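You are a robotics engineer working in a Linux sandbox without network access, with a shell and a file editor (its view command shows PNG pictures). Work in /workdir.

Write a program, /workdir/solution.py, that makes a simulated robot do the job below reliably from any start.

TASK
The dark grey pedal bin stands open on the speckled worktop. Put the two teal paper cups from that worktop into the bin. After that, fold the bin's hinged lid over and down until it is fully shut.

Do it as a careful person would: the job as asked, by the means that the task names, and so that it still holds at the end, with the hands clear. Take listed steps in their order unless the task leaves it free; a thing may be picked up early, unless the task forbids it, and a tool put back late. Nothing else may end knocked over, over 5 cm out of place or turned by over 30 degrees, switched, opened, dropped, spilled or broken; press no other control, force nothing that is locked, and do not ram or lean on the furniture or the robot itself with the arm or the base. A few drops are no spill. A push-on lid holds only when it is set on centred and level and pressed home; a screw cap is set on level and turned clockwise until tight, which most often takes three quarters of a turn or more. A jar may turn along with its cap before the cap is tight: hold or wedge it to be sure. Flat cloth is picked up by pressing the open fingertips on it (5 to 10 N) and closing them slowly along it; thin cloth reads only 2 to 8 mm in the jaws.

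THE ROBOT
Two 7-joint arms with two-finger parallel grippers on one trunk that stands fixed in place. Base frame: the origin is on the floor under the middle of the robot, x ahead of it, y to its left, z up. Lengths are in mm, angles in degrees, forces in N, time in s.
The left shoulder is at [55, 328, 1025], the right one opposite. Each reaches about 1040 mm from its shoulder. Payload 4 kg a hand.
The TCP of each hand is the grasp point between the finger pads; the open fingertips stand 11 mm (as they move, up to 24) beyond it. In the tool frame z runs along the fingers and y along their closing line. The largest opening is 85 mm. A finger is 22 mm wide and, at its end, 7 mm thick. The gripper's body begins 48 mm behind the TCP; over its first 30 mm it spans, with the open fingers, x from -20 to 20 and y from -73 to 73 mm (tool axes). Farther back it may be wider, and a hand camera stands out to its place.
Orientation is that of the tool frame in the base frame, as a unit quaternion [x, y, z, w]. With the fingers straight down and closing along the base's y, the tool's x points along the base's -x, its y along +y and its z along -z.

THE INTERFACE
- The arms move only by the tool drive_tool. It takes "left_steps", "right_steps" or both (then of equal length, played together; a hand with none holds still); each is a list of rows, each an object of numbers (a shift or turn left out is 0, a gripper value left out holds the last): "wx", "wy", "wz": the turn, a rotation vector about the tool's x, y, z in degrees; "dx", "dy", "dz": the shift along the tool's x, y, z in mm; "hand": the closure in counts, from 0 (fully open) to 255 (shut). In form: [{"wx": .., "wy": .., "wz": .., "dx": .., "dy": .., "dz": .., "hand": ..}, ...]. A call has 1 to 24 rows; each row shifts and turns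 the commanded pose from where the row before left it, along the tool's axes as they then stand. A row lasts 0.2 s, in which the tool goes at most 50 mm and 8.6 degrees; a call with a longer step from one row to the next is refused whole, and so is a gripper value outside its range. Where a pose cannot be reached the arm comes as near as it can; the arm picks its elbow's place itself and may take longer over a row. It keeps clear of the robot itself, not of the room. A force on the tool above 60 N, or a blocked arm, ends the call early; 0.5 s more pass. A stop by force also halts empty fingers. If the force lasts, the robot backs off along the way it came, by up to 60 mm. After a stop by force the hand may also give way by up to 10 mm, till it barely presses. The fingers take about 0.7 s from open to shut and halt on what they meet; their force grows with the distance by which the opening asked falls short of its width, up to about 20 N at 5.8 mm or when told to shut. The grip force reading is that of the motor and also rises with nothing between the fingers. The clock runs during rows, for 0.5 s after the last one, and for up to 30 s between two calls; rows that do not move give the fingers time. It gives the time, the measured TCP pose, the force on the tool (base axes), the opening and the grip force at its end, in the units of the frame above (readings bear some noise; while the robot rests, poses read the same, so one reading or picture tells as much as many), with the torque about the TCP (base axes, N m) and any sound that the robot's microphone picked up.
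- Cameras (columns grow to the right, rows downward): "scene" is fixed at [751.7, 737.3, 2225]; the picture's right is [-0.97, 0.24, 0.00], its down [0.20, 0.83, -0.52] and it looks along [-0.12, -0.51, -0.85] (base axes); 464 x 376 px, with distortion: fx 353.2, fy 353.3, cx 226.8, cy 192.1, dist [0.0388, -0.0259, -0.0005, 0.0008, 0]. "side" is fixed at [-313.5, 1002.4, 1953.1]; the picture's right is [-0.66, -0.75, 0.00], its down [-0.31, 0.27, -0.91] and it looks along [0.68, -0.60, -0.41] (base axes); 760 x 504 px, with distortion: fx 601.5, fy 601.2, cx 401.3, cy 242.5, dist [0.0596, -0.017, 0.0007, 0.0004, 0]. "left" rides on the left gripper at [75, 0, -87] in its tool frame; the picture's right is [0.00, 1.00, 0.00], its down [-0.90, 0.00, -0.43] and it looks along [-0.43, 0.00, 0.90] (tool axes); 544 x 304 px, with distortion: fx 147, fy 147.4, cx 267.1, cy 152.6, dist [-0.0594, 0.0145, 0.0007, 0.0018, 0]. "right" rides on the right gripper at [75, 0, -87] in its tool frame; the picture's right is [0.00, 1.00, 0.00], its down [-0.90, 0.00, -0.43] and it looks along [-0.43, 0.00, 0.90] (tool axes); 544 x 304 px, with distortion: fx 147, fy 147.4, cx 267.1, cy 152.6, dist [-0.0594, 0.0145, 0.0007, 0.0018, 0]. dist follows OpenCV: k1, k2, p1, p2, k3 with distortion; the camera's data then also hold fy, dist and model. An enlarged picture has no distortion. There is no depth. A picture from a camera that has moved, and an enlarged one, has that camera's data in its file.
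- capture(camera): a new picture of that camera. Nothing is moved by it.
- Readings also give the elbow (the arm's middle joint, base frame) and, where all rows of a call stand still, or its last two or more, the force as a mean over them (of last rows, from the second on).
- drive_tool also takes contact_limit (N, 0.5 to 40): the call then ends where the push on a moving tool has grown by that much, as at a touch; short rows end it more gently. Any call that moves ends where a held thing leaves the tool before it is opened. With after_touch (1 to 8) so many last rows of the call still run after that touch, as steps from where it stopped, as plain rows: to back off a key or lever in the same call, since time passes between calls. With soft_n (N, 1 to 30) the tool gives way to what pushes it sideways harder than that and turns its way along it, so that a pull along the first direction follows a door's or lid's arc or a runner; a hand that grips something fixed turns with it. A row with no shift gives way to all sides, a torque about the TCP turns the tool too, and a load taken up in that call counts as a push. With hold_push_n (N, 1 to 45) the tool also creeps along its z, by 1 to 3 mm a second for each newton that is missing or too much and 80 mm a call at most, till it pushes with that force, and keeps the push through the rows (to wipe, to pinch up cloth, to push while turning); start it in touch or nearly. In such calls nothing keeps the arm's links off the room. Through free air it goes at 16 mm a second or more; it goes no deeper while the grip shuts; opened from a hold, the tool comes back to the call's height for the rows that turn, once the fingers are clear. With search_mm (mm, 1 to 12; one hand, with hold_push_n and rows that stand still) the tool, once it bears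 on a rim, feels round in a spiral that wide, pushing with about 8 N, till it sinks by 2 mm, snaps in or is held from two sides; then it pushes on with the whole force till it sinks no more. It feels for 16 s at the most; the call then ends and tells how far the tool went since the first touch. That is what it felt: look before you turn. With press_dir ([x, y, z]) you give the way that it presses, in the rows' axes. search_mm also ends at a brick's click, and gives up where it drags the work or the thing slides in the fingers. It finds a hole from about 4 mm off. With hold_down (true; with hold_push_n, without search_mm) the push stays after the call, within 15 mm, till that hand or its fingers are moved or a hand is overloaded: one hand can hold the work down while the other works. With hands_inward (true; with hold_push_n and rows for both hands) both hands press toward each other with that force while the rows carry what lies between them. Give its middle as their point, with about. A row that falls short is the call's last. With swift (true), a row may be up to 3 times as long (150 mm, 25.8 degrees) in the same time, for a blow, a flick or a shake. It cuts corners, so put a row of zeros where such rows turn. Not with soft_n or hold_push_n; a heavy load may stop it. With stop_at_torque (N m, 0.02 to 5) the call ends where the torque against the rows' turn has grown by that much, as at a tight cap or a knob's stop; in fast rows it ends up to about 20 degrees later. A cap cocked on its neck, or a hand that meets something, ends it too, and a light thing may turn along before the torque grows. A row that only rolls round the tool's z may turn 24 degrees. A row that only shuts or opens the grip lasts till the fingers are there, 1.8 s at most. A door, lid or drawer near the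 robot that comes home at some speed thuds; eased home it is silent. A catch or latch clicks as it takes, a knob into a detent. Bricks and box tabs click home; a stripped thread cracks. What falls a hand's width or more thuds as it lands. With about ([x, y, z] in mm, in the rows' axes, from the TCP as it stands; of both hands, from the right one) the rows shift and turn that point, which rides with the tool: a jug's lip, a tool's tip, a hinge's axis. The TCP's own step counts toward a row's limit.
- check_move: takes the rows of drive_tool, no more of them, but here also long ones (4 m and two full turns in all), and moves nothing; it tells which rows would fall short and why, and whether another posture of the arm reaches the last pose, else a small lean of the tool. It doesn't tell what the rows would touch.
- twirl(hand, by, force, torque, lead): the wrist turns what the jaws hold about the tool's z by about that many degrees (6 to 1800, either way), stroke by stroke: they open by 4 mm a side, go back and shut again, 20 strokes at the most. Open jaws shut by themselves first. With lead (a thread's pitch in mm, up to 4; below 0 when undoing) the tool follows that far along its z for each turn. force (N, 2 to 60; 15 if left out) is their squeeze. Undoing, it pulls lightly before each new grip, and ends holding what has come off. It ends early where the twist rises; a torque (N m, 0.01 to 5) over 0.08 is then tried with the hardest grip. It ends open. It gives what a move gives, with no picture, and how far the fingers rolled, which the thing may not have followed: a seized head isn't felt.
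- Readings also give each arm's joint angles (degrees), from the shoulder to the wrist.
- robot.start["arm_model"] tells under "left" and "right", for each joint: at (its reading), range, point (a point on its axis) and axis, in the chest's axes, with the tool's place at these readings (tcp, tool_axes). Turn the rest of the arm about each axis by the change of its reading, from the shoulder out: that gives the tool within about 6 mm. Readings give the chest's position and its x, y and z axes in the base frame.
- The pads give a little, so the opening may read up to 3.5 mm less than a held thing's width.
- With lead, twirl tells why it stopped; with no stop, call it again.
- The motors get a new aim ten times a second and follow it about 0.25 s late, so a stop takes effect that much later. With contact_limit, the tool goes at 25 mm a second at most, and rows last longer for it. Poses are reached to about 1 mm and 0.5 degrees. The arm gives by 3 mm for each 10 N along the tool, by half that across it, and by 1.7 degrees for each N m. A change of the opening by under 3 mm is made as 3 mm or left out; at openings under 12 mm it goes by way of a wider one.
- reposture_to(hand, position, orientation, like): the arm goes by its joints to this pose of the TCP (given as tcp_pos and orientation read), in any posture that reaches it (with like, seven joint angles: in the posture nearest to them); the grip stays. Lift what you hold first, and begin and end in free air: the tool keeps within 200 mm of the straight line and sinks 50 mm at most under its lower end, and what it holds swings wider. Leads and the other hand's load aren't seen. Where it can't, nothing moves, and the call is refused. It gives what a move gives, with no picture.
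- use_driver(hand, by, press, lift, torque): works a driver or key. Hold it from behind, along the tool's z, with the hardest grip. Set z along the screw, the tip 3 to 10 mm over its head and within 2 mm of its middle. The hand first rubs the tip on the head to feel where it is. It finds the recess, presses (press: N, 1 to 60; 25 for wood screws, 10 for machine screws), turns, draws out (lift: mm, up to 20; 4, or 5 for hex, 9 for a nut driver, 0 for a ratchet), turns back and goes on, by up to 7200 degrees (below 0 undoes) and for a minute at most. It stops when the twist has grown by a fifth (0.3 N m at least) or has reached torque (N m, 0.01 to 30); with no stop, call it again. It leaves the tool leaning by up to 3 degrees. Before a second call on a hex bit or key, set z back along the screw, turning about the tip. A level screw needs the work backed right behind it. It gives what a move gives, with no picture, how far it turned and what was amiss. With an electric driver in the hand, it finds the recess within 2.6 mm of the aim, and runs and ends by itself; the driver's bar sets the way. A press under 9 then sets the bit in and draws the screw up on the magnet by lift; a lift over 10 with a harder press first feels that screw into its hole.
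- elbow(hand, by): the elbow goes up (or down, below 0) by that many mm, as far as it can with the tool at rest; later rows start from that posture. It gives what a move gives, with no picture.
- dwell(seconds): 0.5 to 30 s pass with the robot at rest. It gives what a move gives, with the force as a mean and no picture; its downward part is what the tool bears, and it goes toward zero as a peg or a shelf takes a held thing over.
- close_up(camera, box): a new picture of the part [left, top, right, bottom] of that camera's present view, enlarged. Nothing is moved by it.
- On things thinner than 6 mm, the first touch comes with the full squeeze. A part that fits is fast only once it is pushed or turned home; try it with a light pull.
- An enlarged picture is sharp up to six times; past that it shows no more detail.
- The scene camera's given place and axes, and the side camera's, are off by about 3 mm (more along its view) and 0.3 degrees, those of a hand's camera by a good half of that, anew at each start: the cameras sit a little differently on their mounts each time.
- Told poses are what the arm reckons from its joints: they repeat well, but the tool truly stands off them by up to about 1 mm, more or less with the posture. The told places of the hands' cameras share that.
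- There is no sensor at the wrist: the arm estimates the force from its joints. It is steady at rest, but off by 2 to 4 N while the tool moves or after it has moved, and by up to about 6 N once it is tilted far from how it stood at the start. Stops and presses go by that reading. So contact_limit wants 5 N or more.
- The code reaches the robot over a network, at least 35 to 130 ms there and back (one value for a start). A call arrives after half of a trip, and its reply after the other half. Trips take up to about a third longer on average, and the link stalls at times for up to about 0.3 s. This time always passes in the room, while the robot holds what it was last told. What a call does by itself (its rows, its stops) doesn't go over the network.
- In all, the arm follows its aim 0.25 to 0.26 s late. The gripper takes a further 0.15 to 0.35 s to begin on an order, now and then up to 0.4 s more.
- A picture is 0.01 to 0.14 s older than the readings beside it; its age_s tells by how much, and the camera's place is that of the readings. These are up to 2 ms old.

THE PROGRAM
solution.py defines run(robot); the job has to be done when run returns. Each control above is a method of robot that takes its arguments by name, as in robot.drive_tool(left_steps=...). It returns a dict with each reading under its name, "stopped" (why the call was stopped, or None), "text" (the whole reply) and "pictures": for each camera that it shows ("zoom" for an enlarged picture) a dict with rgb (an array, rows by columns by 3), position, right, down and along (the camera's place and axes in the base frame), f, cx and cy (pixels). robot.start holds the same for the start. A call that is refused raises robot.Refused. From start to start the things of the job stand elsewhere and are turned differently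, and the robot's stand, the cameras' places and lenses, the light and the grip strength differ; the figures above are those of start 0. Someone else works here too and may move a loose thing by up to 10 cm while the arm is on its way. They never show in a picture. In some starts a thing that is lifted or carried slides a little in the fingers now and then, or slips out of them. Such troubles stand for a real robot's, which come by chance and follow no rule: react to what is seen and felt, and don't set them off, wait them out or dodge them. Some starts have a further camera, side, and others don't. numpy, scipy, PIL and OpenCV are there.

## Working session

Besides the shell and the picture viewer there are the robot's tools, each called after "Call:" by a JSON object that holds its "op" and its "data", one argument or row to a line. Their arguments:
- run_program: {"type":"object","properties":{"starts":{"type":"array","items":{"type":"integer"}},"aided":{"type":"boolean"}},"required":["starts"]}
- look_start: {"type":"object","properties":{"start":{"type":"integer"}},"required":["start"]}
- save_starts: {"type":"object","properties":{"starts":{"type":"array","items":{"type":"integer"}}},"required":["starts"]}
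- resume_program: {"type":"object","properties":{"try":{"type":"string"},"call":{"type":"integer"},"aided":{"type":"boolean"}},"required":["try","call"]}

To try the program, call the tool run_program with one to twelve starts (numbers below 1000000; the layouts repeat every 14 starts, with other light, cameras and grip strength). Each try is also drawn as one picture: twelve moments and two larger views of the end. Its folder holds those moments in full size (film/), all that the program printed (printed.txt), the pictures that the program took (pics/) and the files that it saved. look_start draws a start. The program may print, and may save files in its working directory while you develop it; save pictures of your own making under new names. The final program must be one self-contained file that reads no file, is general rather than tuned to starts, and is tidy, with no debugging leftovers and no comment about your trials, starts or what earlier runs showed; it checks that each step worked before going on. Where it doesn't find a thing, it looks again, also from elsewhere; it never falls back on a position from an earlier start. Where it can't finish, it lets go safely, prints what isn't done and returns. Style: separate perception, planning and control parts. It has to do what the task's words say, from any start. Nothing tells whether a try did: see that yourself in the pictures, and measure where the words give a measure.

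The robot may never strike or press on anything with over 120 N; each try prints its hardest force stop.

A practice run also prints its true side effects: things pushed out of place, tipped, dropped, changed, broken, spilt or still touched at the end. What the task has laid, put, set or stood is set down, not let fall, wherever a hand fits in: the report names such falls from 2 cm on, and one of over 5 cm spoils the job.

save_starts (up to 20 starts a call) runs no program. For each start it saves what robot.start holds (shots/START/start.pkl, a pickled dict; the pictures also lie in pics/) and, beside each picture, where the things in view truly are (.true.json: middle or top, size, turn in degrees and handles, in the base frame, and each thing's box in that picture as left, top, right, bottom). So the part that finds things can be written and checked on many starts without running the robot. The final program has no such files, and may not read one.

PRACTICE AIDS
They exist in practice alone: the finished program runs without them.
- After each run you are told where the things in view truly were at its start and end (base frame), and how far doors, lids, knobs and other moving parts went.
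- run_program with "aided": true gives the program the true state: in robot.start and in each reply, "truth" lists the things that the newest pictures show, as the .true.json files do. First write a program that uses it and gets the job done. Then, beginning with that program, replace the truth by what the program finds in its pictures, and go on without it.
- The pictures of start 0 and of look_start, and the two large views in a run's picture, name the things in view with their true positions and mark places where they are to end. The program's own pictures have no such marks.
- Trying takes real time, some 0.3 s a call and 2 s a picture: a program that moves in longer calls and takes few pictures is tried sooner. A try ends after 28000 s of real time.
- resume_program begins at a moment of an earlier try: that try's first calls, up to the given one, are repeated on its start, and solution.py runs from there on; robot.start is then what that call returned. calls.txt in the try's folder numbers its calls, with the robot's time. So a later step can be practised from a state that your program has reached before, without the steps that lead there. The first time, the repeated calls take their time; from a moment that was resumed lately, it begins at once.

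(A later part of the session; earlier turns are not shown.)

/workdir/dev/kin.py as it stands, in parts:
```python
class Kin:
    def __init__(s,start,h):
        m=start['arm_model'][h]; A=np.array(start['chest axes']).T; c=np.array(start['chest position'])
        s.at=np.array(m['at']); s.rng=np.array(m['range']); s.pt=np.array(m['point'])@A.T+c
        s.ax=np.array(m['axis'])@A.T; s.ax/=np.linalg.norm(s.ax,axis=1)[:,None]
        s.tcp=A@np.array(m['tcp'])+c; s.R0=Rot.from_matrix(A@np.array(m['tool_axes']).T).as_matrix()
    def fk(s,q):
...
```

View /workdir/dev/m.png

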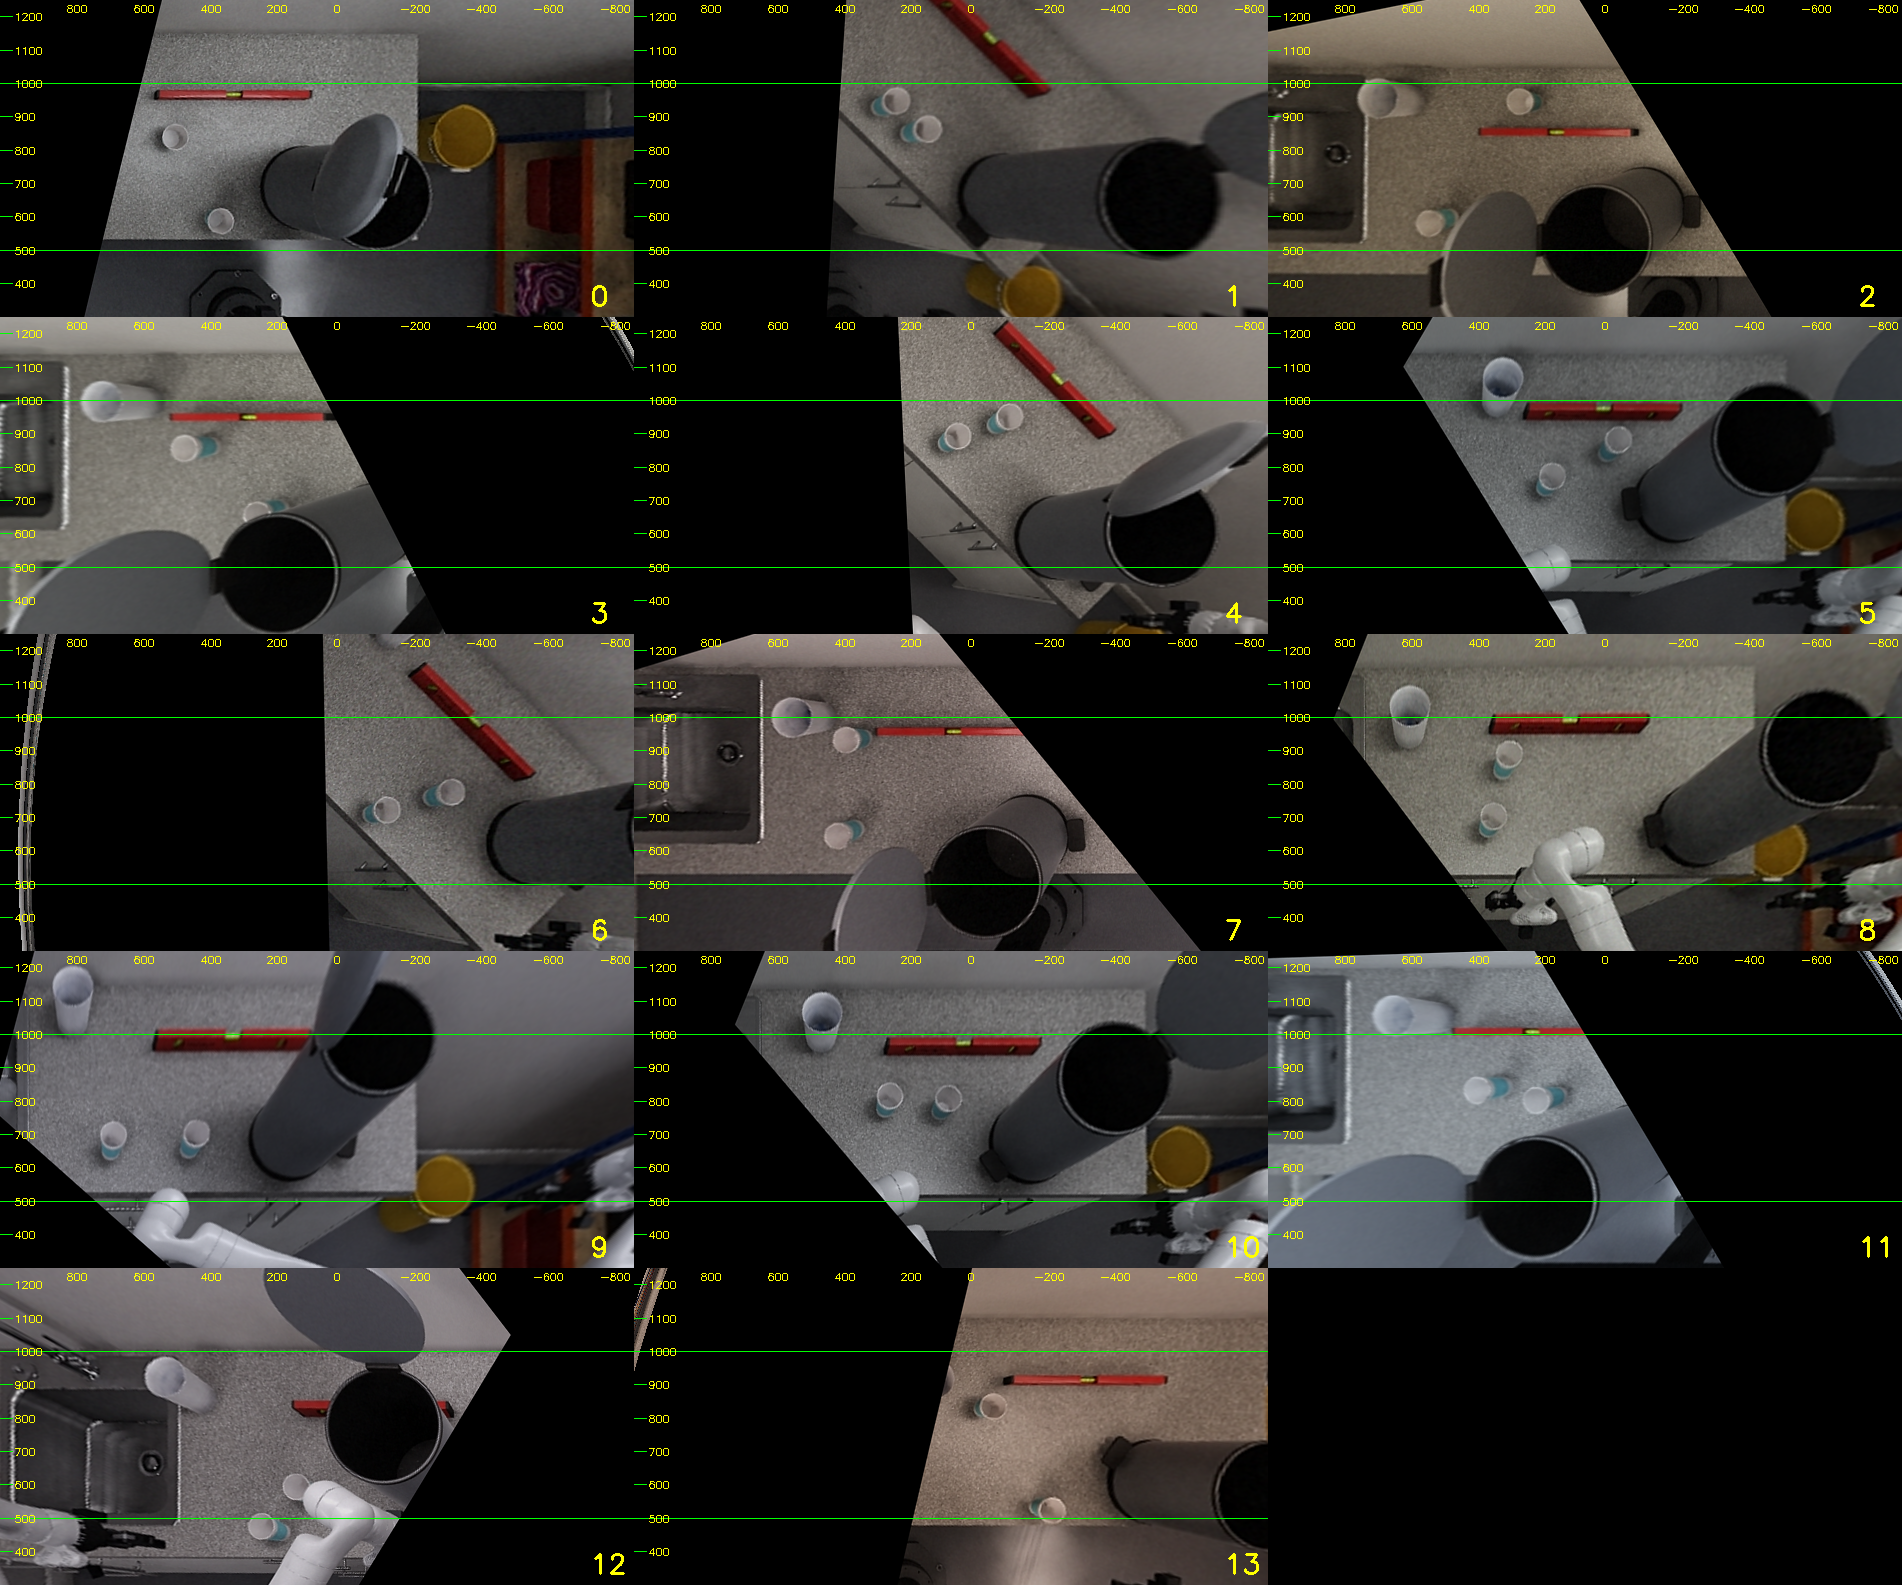

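```bash
mkdir -p /workdir/src; cd /workdir; cat > src/00_head.py <<'E'
"""Put two paper cups into a pedal bin, then fold its lid shut.

Lengths are in mm, angles in degrees, places in the robot's base frame.
The file has four parts: shapes, perception, planning, and control with the job itself.
"""
import itertools
from dataclasses import dataclass, field, replace

import cv2
import numpy as np
from scipy import ndimage
from scipy.spatial.transform import Rotation

# ======================================================================================
# Shapes: what the things of the job measure, and small geometric helpers
# ======================================================================================

UP = np.array([0.0, 0.0, 1.0])
HANDS = ("left", "right")

WORKTOP_Z = 910.0
BIN_FLOOR_Z = WORKTOP_Z + 24.0
BIN_RIM_Z = WORKTOP_Z + 345.0
BIN_INNER, BIN_OUTER = 116.0, 125.0
HINGE_Z = BIN_RIM_Z + 4.0
LID_RADIUS, LID_OPEN, LID_UNDERSIDE = 124.0, 94.0, -3.0
LID_DOME = ([0.0, 50.0, 85.0, 112.0, 124.0], [32.0, 29.0, 23.0, 14.0, 5.0])  # radius, height
TAB_END, TAB_HALF_WIDTH = 270.0, 36.0
CUP_HALF, CUP_FOOT, CUP_MOUTH, CUP_LIP = 39.0, 24.5, 34.0, 36.0
CUP_BAND = (-26.0, 21.0)  # the teal band, along the axis from the cup's middle
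CUP_LEAN = np.degrees(np.arctan2(CUP_LIP - CUP_FOOT, 2 * CUP_HALF))  # of one on its side


def unit(v):
    v = np.asarray(v, float)
    return v / np.maximum(np.linalg.norm(v, axis=-1, keepdims=True), 1e-9)


def dot(a, b):
    return np.einsum("...i,...i->...", a, b)


def heading(azimuth):
    """The level unit vector(s) of an azimuth."""
    a = np.radians(azimuth)
    return np.stack([np.cos(a), np.sin(a), np.zeros_like(a)], -1)


def azimuth_of(v):
    return np.degrees(np.arctan2(v[..., 1], v[..., 0]))


def angle_between(a, b):
    return np.degrees(np.arccos(np.clip(dot(unit(a), unit(b)), -1, 1)))


def turn(axis, angle):
    return Rotation.from_rotvec(unit(axis) * angle, degrees=True).as_matrix()


def at_height(xy, z):
    return np.array([xy[0], xy[1], z], float)


def tool_frame(along, closing):
    """Tool axes as columns, from the fingers' direction and roughly their closing line."""
    z = unit(along)
    x = unit(np.cross(closing, z))
    return np.stack([x, np.cross(z, x), z], -1)


def leaning_tool(azimuth, lean, camera_ahead=True):
    """Fingers down and leaning toward an azimuth, with a level closing line."""
    along = heading(azimuth) * np.sin(np.radians(lean)) - UP * np.cos(np.radians(lean))
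    return tool_frame(along, heading(azimuth + (-90 if camera_ahead else 90)))


def cup_radius(along):
    return np.interp(along, [-CUP_HALF, CUP_HALF], [CUP_FOOT, CUP_MOUTH])


def cup_drop(axis_z):
    """How far a cup's lowest point lies under its middle, from its axis' upward part."""
    level = np.sqrt(np.maximum(1 - axis_z ** 2, 1e-6))
    return np.maximum(CUP_HALF * axis_z + CUP_FOOT * level, -CUP_HALF * axis_z + CUP_LIP * level)


@dataclass
class Cup:
    """A cup's middle and its axis from foot to mouth, in the base or in the tool frame."""
    middle: np.ndarray
    axis: np.ndarray

    def seen_from(self, position, axes):
        return Cup((self.middle - position) @ axes, self.axis @ axes)

    def carried_by(self, position, axes):
        return Cup(position + axes @ self.middle, axes @ self.axis)

    @property
    def lying(self):
        return abs(self.axis[2]) < 0.7


@dataclass
class Bin:
    """The bin's place, the azimuth from its middle to the hinge, and the lid's angle."""
    xy: np.ndarray
    hinge: float
    lid: float = LID_OPEN

    @property
    def mouth(self):
        return at_height(self.xy, BIN_RIM_Z)

    @property
    def pivot(self):
        return at_height(self.xy, HINGE_Z) + BIN_OUTER * heading(self.hinge)

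    def lid_axes(self, angle=None):
        """The lid's directions: from hinge to tab, along the hinge, and out of its dome."""
        a = np.radians(self.lid if angle is None else angle)[..., None]
        back = heading(self.hinge)
        return UP * np.sin(a) - back * np.cos(a), heading(self.hinge + 90), UP * np.cos(a) + back * np.sin(a)

    def lid_point(self, out, across, up, angle=None):
        a, b, c = self.lid_axes(angle)
        out, across, up = (np.asarray(v, float)[..., None] for v in (out, across, up))
        return self.pivot + out * a + across * b + up * c


E
cat > src/20_plan.py <<'E'
# ======================================================================================
# Planning: the arm as a chain of balls, the room as distances, paths by least squares
# ======================================================================================

OPEN_WIDTH = 85.0
GRIP_DEPTH = 10.0  # of the TCP under the mouth of a standing cup
SLEEVE, FINGER, LOAD = 1, 2, 3  # kinds of ball besides the arm's own (0)


def fingertip(width):
    """How far the fingertips stand beyond the TCP."""
    return np.interp(width, [0, 30, 60, OPEN_WIDTH], [24.5, 23.5, 18.5, 11.0])


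def hand_balls(width, load):
    """Rows of x, y, z, radius and kind that cover the hand, in the tool frame."""
    tip, pad = fingertip(width), width / 2 + 7
    knuckle = np.interp(width, [0, OPEN_WIDTH], [34, 58])
    body = [(0, 0, z, 38.5) for z in range(-128, -265, -19)]
    body += [(0, -18, -80, 24), (0, 18, -80, 24), (82, 0, -104, 19), (52, 0, -118, 14),
             (-40, -8, -100, 16), (-40, 8, -100, 16), (-40, 0, -114, 18), (45, 0, -180, 20)]
    body += [(61, y, -156, 17) for y in (-32, 0, 32)]
    fingers = []
    for side in (-1, 1):
        body += [(0, side * 53, -86, 17), (0, side * (knuckle + 53) / 2, tip - 81, 17),
                 (0, side * knuckle, tip - 60, 17), (0, side * (pad + 1), tip - 47, 14)]
        fingers += [(x, side * pad, tip - back, 7.5) for x in (-4.5, 4.5) for back in (6, 18, 31)]
    rows = [(*b, SLEEVE) for b in body] + [(*b, FINGER) for b in fingers]
    if load is not None:
        rows += [(*(load.middle + s * load.axis), r, LOAD) for s, r in ((-18, 29), (2, 32), (22, 36))]
    return np.array(rows, float)


class Arm:
    """Kinematics of one arm; every method takes any stack of postures."""

    def __init__(self, start, name):
        model = start["arm_model"][name]
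        chest, axes = np.array(start["chest position"]), np.array(start["chest axes"]).T
        self.name = name
        self.zero = np.array(model["at"])
        self.low, self.high = np.array(model["range"]).T
        self.points = np.array(model["point"]) @ axes.T + chest
        self.axes = unit(np.array(model["axis"]) @ axes.T)
        self.skews = np.cross(np.eye(3), self.axes[:, None])
        self.tcp = axes @ model["tcp"] + chest
        self.tool_axes = Rotation.from_matrix(axes @ np.array(model["tool_axes"]).T).as_matrix()
        self.shoulder, elbow, wrist = self.points[[1, 3, 5]]
        self.reach = sum(map(np.linalg.norm, (elbow - self.shoulder, wrist - elbow, self.tcp - wrist)))
        balls = [(2, self.shoulder + (elbow - self.shoulder) * f, 54) for f in (0.3, 0.5, 0.7, 0.85)]
        balls += [(2, elbow, 70)]
        balls += [(3, elbow + (wrist - elbow) * f, r) for f, r in ((0.2, 56), (0.36, 47), (0.5, 41), (0.62, 39))]
        for side in (-1, 1):
            wide = side * self.axes[5]
            balls += [(4, wrist + unit(elbow - wrist) * d + wide * w, 37) for d, w in ((88, 3), (58, 8), (29, 15), (0, 19))]
            balls += [(5, wrist + unit(self.tcp - wrist) * 26 + wide * 14, 37)]
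        self.ball_links, self.ball_points, self.ball_radii = map(np.array, zip(*balls))

    def links(self, q):
        """Rotation and shift of each link from the model's posture."""
        a = np.radians(q - self.zero)[..., None, None]
        steps = np.eye(3) + np.sin(a) * self.skews + (1 - np.cos(a)) * (self.skews @ self.skews)
        offsets = self.points - np.einsum("...jab,jb->...ja", steps, self.points)
        rotations, shifts = [steps[..., 0, :, :]], [offsets[..., 0, :]]
        for j in range(1, 7):
            shifts.append(shifts[-1] + np.einsum("...ab,...b->...a", rotations[-1], offsets[..., j, :]))
            rotations.append(rotations[-1] @ steps[..., j, :, :])
        return np.stack(rotations, -3), np.stack(shifts, -2)

    def tool(self, q, links=None):
        rotations, shifts = links or self.links(q)
        return rotations[..., 6, :, :] @ self.tcp + shifts[..., 6, :], rotations[..., 6, :, :] @ self.tool_axes

    def jacobian(self, q):
        """The tool's pose and its rates per radian, with shifts in units of 300 mm."""
        rotations, shifts = links = self.links(q)
        position, axes = self.tool(q, links)
        joint_axes = np.einsum("...jab,jb->...ja", rotations, self.axes)
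        joint_points = np.einsum("...jab,jb->...ja", rotations, self.points) + shifts
        linear = np.cross(joint_axes, position[..., None, :] - joint_points) / 300
        return position, axes, np.swapaxes(np.concatenate([linear, joint_axes], -1), -1, -2)

    def solve(self, q, position, axes, rounds=40):
        """Postures for tool poses by least joint motion from q, and whether they got there."""
        q = np.array(np.broadcast_arrays(q, position[..., :1])[0], float)
        for _ in range(rounds):
            now, now_axes, jacobian = self.jacobian(q)
            twist = Rotation.from_matrix((axes @ np.swapaxes(now_axes, -1, -2)).reshape(-1, 3, 3)).as_rotvec()
            error = np.concatenate([(position - now) / 300, twist.reshape(now.shape)], -1)
            miss = np.linalg.norm(error, axis=-1)
            if miss.max() < 2e-4:
                break
            gram = jacobian @ np.swapaxes(jacobian, -1, -2) + (1e-4 + 0.02 * miss[..., None, None] ** 2) * np.eye(6)
            step = np.degrees(np.einsum("...ij,...i->...j", jacobian, np.linalg.solve(gram, error[..., None])[..., 0]))
            step *= np.minimum(1, 25 / np.maximum(np.abs(step).max(-1, keepdims=True), 1e-9))
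            q = np.clip(q + step, self.low + 4, self.high - 4)
        return q, miss < 3e-3

    def seeds(self, position, axes):
        """Rough elbow-up postures for tool poses, one per swivel and way of folding the shoulder."""
        wrist = position - axes[..., 2] * np.linalg.norm(self.tcp - self.points[5])
        bearing = azimuth_of(wrist - self.shoulder)[..., None] * self.axes[0, 2]
        patterns = np.array([[-150, -35, -40, 60, -20, 75, 0], [-120, -35, -80, 60, -45, 75, 0],
                             [-30, 35, -140, 60, 20, 75, 0], [30, 35, 140, 60, -20, 75, 0],
                             [150, -35, 40, 60, 20, 75, 0]], float)
        q = np.array(np.broadcast_arrays(patterns, bearing[..., None])[0])
        q[..., 0] = np.clip(q[..., 0] + bearing, self.low[0] + 10, self.high[0] - 10)
        now = self.tool(q)[1]
        wanted = axes[..., None, :, 0]
        roll = np.degrees(np.arctan2(dot(wanted, now[..., 1]), dot(wanted, now[..., 0])))
        q[..., 6] = np.clip(roll * np.sign(self.axes[6] @ self.tool_axes[:, 2]), -165, 165)
        return q

    def postures(self, position, axes):
        """Several postures for each tool pose, and which of them reach it."""
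        return self.solve(self.seeds(position, axes), position[..., None, :], axes[..., None, :, :])

    def strain(self, q):
        """By how many degrees each joint is nearer to its ends than is comfortable."""
        return np.maximum(0, np.maximum(self.low + 18 - q, q - self.high + 18))


class Body:
    """An arm with its hand at some opening and, maybe, a cup in it."""

    def __init__(self, arm, width=OPEN_WIDTH, load=None):
        self.arm, self.load = arm, load
        hand = hand_balls(width, load)
        self.offsets = hand[:, :3]
        self.radii = np.r_[arm.ball_radii, hand[:, 3]]
        self.kinds = np.r_[np.zeros(len(arm.ball_radii)), hand[:, 4]]

    def place(self, q):
        """The balls' middles, and the tool's position and axes."""
        arm = self.arm
        rotations, shifts = links = arm.links(q)
        position, axes = arm.tool(q, links)
        limbs = np.einsum("...jab,jb->...ja", rotations[..., arm.ball_links, :, :], arm.ball_points)
        hand = position[..., None, :] + self.offsets @ np.swapaxes(axes, -1, -2)
        return np.concatenate([limbs + shifts[..., arm.ball_links, :], hand], -2), position, axes


def corner(a, b):
    """Signed distance to the region where both of two square-set distances are negative."""
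    return np.hypot(np.maximum(a, 0), np.maximum(b, 0)) + np.minimum(np.maximum(a, b), 0)


def lid_distance(points, bin_, angle=None):
    out, across, up = (dot(points - bin_.pivot, v[..., None, :]) for v in bin_.lid_axes(angle))
    radius = np.hypot(out - LID_RADIUS, across)
    disc = corner(radius - LID_RADIUS, np.maximum(LID_UNDERSIDE - up, up - np.interp(radius, *LID_DOME)))
    plan = corner(np.abs(across) - TAB_HALF_WIDTH, np.abs(out - TAB_END + 20) - 20)
    return np.minimum(disc, corner(plan, np.abs(up - 2) - 4))


def cup_distance(points, cup):
    along = (points - cup.middle) @ cup.axis
    radius = np.sqrt(np.maximum(dot(points - cup.middle, points - cup.middle) - along ** 2, 0))
    return corner(radius - cup_radius(along) - 2, np.abs(along) - CUP_HALF)


@dataclass
class Room:
    """All that an arm has to keep clear of."""
    bin: Bin = None
    cups: list = field(default_factory=list)
    clutter: object = None  # maps points to their distance from things on the worktop
    other_arm: tuple = None  # middles and radii of its balls

    def bin_gaps(self, body, points, hollow=False):
        radius = np.linalg.norm(points[..., :2] - self.bin.xy, axis=-1)
        wall = np.maximum(radius - BIN_OUTER, BIN_INNER - radius) if hollow else radius - BIN_OUTER
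        hinge = np.clip((points - self.bin.pivot) @ heading(self.bin.hinge + 90), -30, 30)
        block = np.linalg.norm(points - self.bin.lid_point(0, hinge, 0) + 3 * UP, axis=-1) - 14
        return np.minimum(corner(wall, points[..., 2] - BIN_RIM_Z), block) - body.radii

    def robot_gaps(self, body, points):
        gaps = corner(points[..., 0] + np.where(body.kinds > 0, -130, 40), np.abs(points[..., 1]) - np.where(body.kinds > 0, 400, 140))
        if self.other_arm is not None:
            middles, radii = self.other_arm
            squares = dot(points, points)[..., None] - 2 * points @ middles.T + dot(middles, middles)
            gaps = np.minimum(gaps, (np.sqrt(np.maximum(squares, 0)) - radii).min(-1) - 25)
        return gaps - body.radii

    def gaps(self, body, points, hollow=False):
        """Each ball's clearance from each kind of obstacle, side by side."""
        floor = BIN_FLOOR_Z if hollow else WORKTOP_Z
        gaps = [np.where(body.kinds == LOAD, 999, points[..., 2] - floor - body.radii), self.robot_gaps(body, points)]
        if self.bin is not None:
            gaps += [self.bin_gaps(body, points, hollow), lid_distance(points, self.bin) - body.radii]
        if self.cups:
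            gaps.append(np.min([cup_distance(points, cup) for cup in self.cups], 0) - body.radii)
        if self.clutter is not None and not hollow:
            gaps.append(self.clutter(points) - body.radii)
        return np.concatenate(gaps, -1)

    def clearance(self, body, q, hollow=False):
        return self.gaps(body, body.place(q)[0], hollow).min(-1)


def shortfall(value, wanted):
    return np.maximum(0, wanted - value)


def between(path, step=2.0):
    """A joint path with postures put in so that no joint moves more than a step at a time."""
    parts = [np.linspace(a, b, int(np.abs(b - a).max() / step) + 2)[1:] for a, b in zip(path, path[1:])]
    return np.concatenate([path[:1], *parts])


def relax(arm, path, residuals, pinned=False, tension=0.1, swivel=0.0, rounds=40):
    """Least squares over a joint path: residuals at each posture, plus smoothness.

    swivel penalises motion that leaves the tool in place, which rows cannot command.
    Gives the path and its cost.
    """
    count = len(path)
    first = np.kron(np.diff(np.eye(count), axis=0), np.eye(7))
    second = np.kron(np.diff(np.eye(count), 2, axis=0), np.eye(7))
    smooth = tension ** 2 * (first.T @ first + 4 * second.T @ second)
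    free = slice(7, -7) if pinned else slice(None)
    nudges = np.vstack([np.zeros(7), 0.02 * np.eye(7)])[:, None]

    def stiffness(q):
        if not swivel:
            return smooth
        idle = np.linalg.svd(arm.jacobian((q[1:] + q[:-1]) / 2)[2])[2][:, -1]
        drift = swivel * np.einsum("kj,kjn->kn", idle, first.reshape(count - 1, 7, -1))
        return smooth + drift.T @ drift

    def cost(q, matrix):
        return (residuals(q) ** 2).sum() + q.ravel() @ matrix @ q.ravel()

    damping, value = 0.05, np.inf
    for _ in range(rounds):
        matrix = stiffness(path)
        probes = residuals(path + nudges)
        slopes = np.moveaxis(probes[1:] - probes[0], 0, 1) / 0.02
        normal = matrix.copy()
        for k, block in enumerate(slopes @ np.swapaxes(slopes, 1, 2)):
            normal[7 * k:7 * k + 7, 7 * k:7 * k + 7] += block
        gradient = np.einsum("kjr,kr->kj", slopes, probes[0]).ravel() + matrix @ path.ravel()
        before = value = (probes[0] ** 2).sum() + path.ravel() @ matrix @ path.ravel()
        for _ in range(8):
            step = np.zeros(7 * count)
            step[free] = np.linalg.solve((normal + damping * np.eye(7 * count))[free, free], -gradient[free])
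            trial = np.clip(path + step.reshape(-1, 7), arm.low, arm.high)
            trial_cost = cost(trial, matrix)
            if trial_cost < before:
                path, value, damping = trial, trial_cost, damping / 3
                break
            damping = max(damping * 5, 0.01)
        if before - value < 1e-3 * before:
            break
    return path, value


def plan_transfer(body, room, start, goal, detours, over_worktop=None):
    """A clear joint path between two postures, or None. A load is kept level and over the worktop."""
    arm = body.arm
    ends = room.gaps(body, body.place(np.array([start, goal]))[0])
    share = np.linspace(0, 1, 24)
    wanted = np.minimum(45, np.minimum(ends[0] + 200 * share[:, None], ends[1] + 200 * share[::-1, None]))
    needed = np.minimum(18, ends.min(0) - 4)

    def residuals(q):
        points, position, axes = body.place(q)
        parts = [0.5 * shortfall(room.gaps(body, points), wanted), 0.15 * arm.strain(q)]
        if body.load is not None:
            parts.append(0.2 * shortfall(60, angle_between(axes[..., 2], -UP) - 15)[..., None])
            if over_worktop is not None:
                parts.append(0.02 * np.clip(60 - over_worktop(position), 0, 250)[..., None])
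        return np.concatenate(parts, -1)

    for detour in [(start + goal) / 2, *detours]:
        guess = np.stack([np.interp(share, [0, 0.5, 1], joint) for joint in zip(start, detour, goal)], -1)
        path, _ = relax(arm, guess, residuals, pinned=True, tension=0.25)
        if (room.gaps(body, body.place(between(path))[0]) >= needed).all():
            return path
    return None


@dataclass
class Lowering:
    """A joint path that takes a held cup from above the bin's mouth to its floor."""
    path: np.ndarray
    cost: float
    clearance: float
    fall: float
    tilt: float

    @property
    def good(self):
        return self.clearance > 10 and self.fall < 8 and self.tilt < 18

    @property
    def possible(self):
        return self.clearance > 4 and self.fall < 18


def resting_tilt(axis_z):
    """The angle between a cup's axis and the nearest way it can rest."""
    angle = np.degrees(np.arccos(np.clip(axis_z, -1, 1)))
    return np.minimum(np.minimum(angle, 180 - angle), np.abs(angle - 90 + CUP_LEAN))


def plan_lowering(arm, load, room, leave_room, guess=None):
    """The best way found to set a held cup on the bin's floor; leave_room keeps it off the middle."""
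    body = Body(arm, OPEN_WIDTH, load)
    bin_ = room.bin
    heights = np.linspace(BIN_RIM_Z + 35, BIN_FLOOR_Z + 2, 13)
    last = np.arange(len(heights)) == len(heights) - 1

    def cup_state(position, axes):
        middle, axis_z = position + axes @ load.middle, axes[..., 2, :] @ load.axis
        offset = np.linalg.norm(middle[..., :2] - bin_.xy, axis=-1)
        return middle[..., 2] - cup_drop(axis_z) - heights, offset, resting_tilt(axis_z)

    def residuals(q):
        points, position, axes = body.place(q)
        high, offset, tilt = cup_state(position, axes)
        gaps = room.gaps(body, points, hollow=True)
        task = [np.where(high < 0, 3, 0.8) * high, 0.3 * shortfall(60, offset),
                last * shortfall(offset, 44 * leave_room), last * 0.35 * shortfall(6, tilt)]
        return np.concatenate([0.12 * shortfall(gaps, 26), 0.7 * shortfall(gaps, 15), 0.12 * arm.strain(q),
                               0.5 * shortfall(q[..., 3:4], 16), np.stack(task, -1)], -1)

    def polish(path, rounds):
        path, cost = relax(arm, path, residuals, tension=0.12, swivel=0.8, rounds=rounds)
        high, _, tilt = cup_state(*arm.tool(path))
        return Lowering(path, cost, room.clearance(body, between(path), True).min(), high[-1] + 2, tilt[-1])

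    guesses = [guess] if guess is not None else lowering_guesses(body, room, heights, residuals)
    drafts = sorted((polish(path, 8) for path in guesses), key=lambda plan: plan.cost)
    return min((polish(plan.path, 60) for plan in drafts[:4]), key=lambda plan: plan.cost, default=None)


def lowering_guesses(body, room, heights, residuals):
    """First paths to improve on: for each side of the floor and roll of the hand, the best posture."""
    arm, load = body.arm, body.load
    bearing = azimuth_of(room.bin.mouth - arm.shoulder)
    depth = np.linspace(0, 1, len(heights))
    positions, frames = [], []
    for roll, side, low_lean in ((0, 0, 20), (0, 180, 5), (0, 90, 12), (0, -90, 12), (70, 90, 12),
                                 (-70, -90, 12), (180, 0, 12), (130, 45, 12), (-130, -45, 12)):
        axes = np.array([leaning_tool(bearing, lean) @ turn(UP, roll) for lean in np.interp(depth, [0, 0.5, 1], [48, 20, low_lean])])
        middles = at_height(room.bin.xy, 0) + np.outer(40 * depth ** 2, heading(bearing + side))
        middles[:, 2] = heights + cup_drop(axes[:, 2] @ load.axis)
        positions.append(middles - axes @ load.middle)
        frames.append(axes)
    positions, frames = np.array(positions), np.array(frames)
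    steps = [arm.postures(positions[:, -1], frames[:, -1])[0]]
    for k in range(len(heights) - 2, -1, -1):
        steps.append(arm.solve(steps[-1], positions[:, k, None], frames[:, k, None], rounds=8)[0])
    paths = np.stack(steps[::-1], -2)
    costs = (residuals(paths) ** 2).sum((-1, -2)) + 0.05 * (np.diff(paths, axis=-2) ** 2).sum((-1, -2))
    return [options[np.argmin(cost)] for options, cost in zip(paths, costs)]


E
cat > dev/lib.py <<'E'
import glob,json,pickle,time,sys,os
os.environ.setdefault('OPENBLAS_NUM_THREADS','1')
import numpy as np
np.set_printoptions(precision=1,suppress=True,linewidth=170)
exec(compile(''.join(open(f).read() for f in sorted(glob.glob('/workdir/src/*.py'))),'/workdir/dev/all.py','exec'))
open('/workdir/dev/all.py','w').write(''.join(open(f).read() for f in sorted(glob.glob('/workdir/src/*.py'))))
def start(i): return pickle.load(open(f'/workdir/shots/{i}/start.pkl','rb'))
def truth(i):
    th={}
    for f in glob.glob(f'/workdir/shots/{i%14}/pics/*.true.json'):
        for t in json.load(open(f))['things']: th[t['name']+str(t['centre'])]=t
    b=[t for t in th.values() if t['name']=='pedal bin'][0]; l=[t for t in th.values() if t['name']=='pedal bin lid'][0]
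    xy=np.array(b['centre'][:2])
    return Bin(xy,float(azimuth_of(np.array(l['pivot'][:2])-xy))),[Cup(np.array(t['centre']),UP.copy()) for k,t in sorted(th.items()) if t['name']=='spare paper cup']
E
cat > dev/t_low.py <<'E'
from lib import *
for i in map(int,sys.argv[1:]):
    s=start(i); b,cups=truth(i)
    for h in HANDS:
        arm=Arm(s,h); D=np.linalg.norm(b.xy-arm.shoulder[:2])
        if D>760: continue
        for g in (0,30):
            R=leaning_tool(0,g); load=Cup(np.array([0,0,-CUP_HALF+GRIP_DEPTH]),UP).seen_from(np.zeros(3),R)
            room=Room(b); out=f'{i} {h} D{D:.0f} g{g}'
            for first in (True,False):
                t=time.time(); L=plan_lowering(arm,load,room,first)
                p,A=arm.tool(L.path[-1]); c=load.carried_by(p,A)
                bear=azimuth_of(b.mouth-arm.shoulder); off=turn(UP,-bear)@(c.middle-b.mouth)
                out+=f' | cost {L.cost:.0f} clr {L.clearance:.1f} fall {L.fall:.1f} tilt {L.tilt:.0f} off {off[:2].round()} cam {(azimuth_of(A[:,0])-bear+180)%360-180:.0f} q1 {L.path[-1,0]:.0f} q4min {L.path[:,3].min():.0f} {time.time()-t:.1f}s'
                room=Room(b,[Cup(at_height(c.middle,BIN_FLOOR_Z+CUP_HALF),UP)])
            print(out,flush=True)
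E
cd dev; python3 t_low.py 0 1 2 4 5 6 9 12 13
```

```text
0 left D671 g0 | cost 34 clr 12.6 fall 4.5 tilt 11 off [ -6. -43.] cam 70 q1 -139 q4min 29 1.3s | cost 52 clr 13.5 fall 5.9 tilt 11 off [-8. 44.] cam -73 q1 -141 q4min 29 1.0s
0 left D671 g30 | cost 60 clr 13.5 fall 3.9 tilt 22 off [-31. -31.] cam 6 q1 -139 q4min 24 0.9s | cost 53 clr 12.3 fall 6.1 tilt 13 off [24. 31.] cam 6 q1 -146 q4min 31 1.4s
1 left D726 g0 | cost 2069 clr -21.4 fall 13.8 tilt 12 off [-17.  38.] cam -14 q1 25 q4min 15 0.7s | cost 2263 clr -21.9 fall 19.9 tilt 19 off [ 21. -37.] cam -25 q1 24 q4min 16 1.0s
1 left D726 g30 | cost 2250 clr -20.5 fall 23.1 tilt 34 off [43. -5.] cam -170 q1 24 q4min 5 0.8s | cost 1613 clr -20.8 fall 10.8 tilt 26 off [-41.  25.] cam -43 q1 26 q4min 9 0.9s
1 right D640 g0 | cost 33 clr 13.3 fall 4.5 tilt 10 off [-27. -34.] cam 10 q1 -134 q4min 38 1.1s | cost 36 clr 12.5 fall 4.3 tilt 12 off [-1. 51.] cam -71 q1 -135 q4min 38 1.0s
1 right D640 g30 | cost 53 clr 14.3 fall 3.3 tilt 22 off [-30.  31.] cam -6 q1 -135 q4min 35 0.8s | cost 44 clr 12.9 fall 5.4 tilt 13 off [ 24. -31.] cam -7 q1 -141 q4min 36 1.0s
2 left D735 g0 | cost 296 clr 8.5 fall 14.9 tilt 12 off [-31.  28.] cam 6 q1 35 q4min 15 0.7s | cost 2178 clr -19.0 fall 26.6 tilt 18 off [ 42. -18.] cam -169 q1 41 q4min 2 1.0s
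2 left D735 g30 | cost 2241 clr -20.2 fall 18.6 tilt 33 off [46.  7.] cam -167 q1 36 q4min 8 0.8s | cost 5202 clr -36.3 fall 21.6 tilt 20 off [-12.  58.] cam 110 q1 -132 q4min 8 0.8s
2 right D609 g0 | cost 21 clr 14.8 fall 2.9 tilt 11 off [  1. -44.] cam 73 q1 -133 q4min 50 0.9s | cost 19 clr 14.8 fall 2.8 tilt 9 off [-15.  43.] cam -46 q1 -133 q4min 51 0.9s
2 right D609 g30 | cost 46 clr 12.2 fall 5.1 tilt 16 off [24. 35.] cam -2 q1 -135 q4min 49 0.7s | cost 65 clr 12.3 fall 2.2 tilt 25 off [-25. -45.] cam 28 q1 -135 q4min 45 0.7s
4 right D522 g0 | cost 13 clr 18.5 fall 2.2 tilt 9 off [-28. -33.] cam 12 q1 -133 q4min 68 1.0s | cost 12 clr 16.2 fall 2.2 tilt 11 off [ 9. 49.] cam -79 q1 -134 q4min 66 1.0s
4 right D522 g30 | cost 32 clr 13.5 fall 3.9 tilt 14 off [30. 30.] cam -7 q1 -135 q4min 65 0.7s | cost 68 clr 12.0 fall 2.0 tilt 25 off [-35. -36.] cam 14 q1 -134 q4min 63 1.1s
5 right D658 g0 | cost 32 clr 13.4 fall 4.3 tilt 9 off [-27. -33.] cam 10 q1 -147 q4min 36 1.0s | cost 35 clr 12.7 fall 4.2 tilt 12 off [ 1. 51.] cam -72 q1 -148 q4min 36 0.9s
5 right D658 g30 | cost 53 clr 14.3 fall 3.3 tilt 22 off [-29.  32.] cam -7 q1 -148 q4min 32 0.7s | cost 51 clr 12.6 fall 5.8 tilt 13 off [ 22. -32.] cam -10 q1 -152 q4min 35 0.9s
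6 right D611 g0 | cost 12 clr 15.2 fall 2.6 tilt 11 off [ 30. -32.] cam 148 q1 129 q4min 37 1.4s | cost 18 clr 14.2 fall 2.9 tilt 8 off [-35.  26.] cam -27 q1 125 q4min 51 1.0s
6 right D611 g30 | cost 56 clr 14.3 fall 3.5 tilt 23 off [-39. -20.] cam -1 q1 123 q4min 49 0.8s | cost 21 clr 14.7 fall 3.0 tilt 11 off [31. 25.] cam 3 q1 130 q4min 47 1.1s
9 left D656 g0 | cost 31 clr -1.2 fall 3.7 tilt 13 off [ 36. -25.] cam 171 q1 -148 q4min 28 0.9s | cost 22 clr 13.2 fall 2.9 tilt 8 off [-35.  23.] cam -10 q1 -141 q4min 38 1.1s
9 left D656 g30 | cost 52 clr 14.4 fall 3.2 tilt 22 off [-31. -31.] cam 6 q1 -140 q4min 33 0.8s | cost 45 clr 12.7 fall 5.5 tilt 12 off [25. 30.] cam 6 q1 -146 q4min 36 1.2s
12 right D549 g0 | cost 15 clr 17.6 fall 2.3 tilt 10 off [-27. -34.] cam 11 q1 -141 q4min 64 1.2s | cost 15 clr 16.2 fall 2.2 tilt 11 off [ 7. 50.] cam -76 q1 -143 q4min 64 1.0s
12 right D549 g30 | cost 31 clr 13.4 fall 3.9 tilt 14 off [30. 31.] cam -6 q1 -143 q4min 62 0.7s | cost 66 clr 12.1 fall 2.1 tilt 25 off [-37. -34.] cam 13 q1 -142 q4min 60 0.9s
13 right D595 g0 | cost 35 clr 14.4 fall 3.1 tilt 11 off [-23. -37.] cam 14 q1 -168 q4min 56 0.8s | cost 49 clr 13.0 fall 2.7 tilt 12 off [28. 36.] cam -128 q1 -170 q4min 51 0.9s
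13 right D595 g30 | cost 38 clr 13.2 fall 4.2 tilt 14 off [ 30. -31.] cam 6 q1 -173 q4min 54 0.8s | cost 79 clr 11.7 fall 2.4 tilt 25 off [-31.  40.] cam -21 q1 -169 q4min 52 0.9s
```

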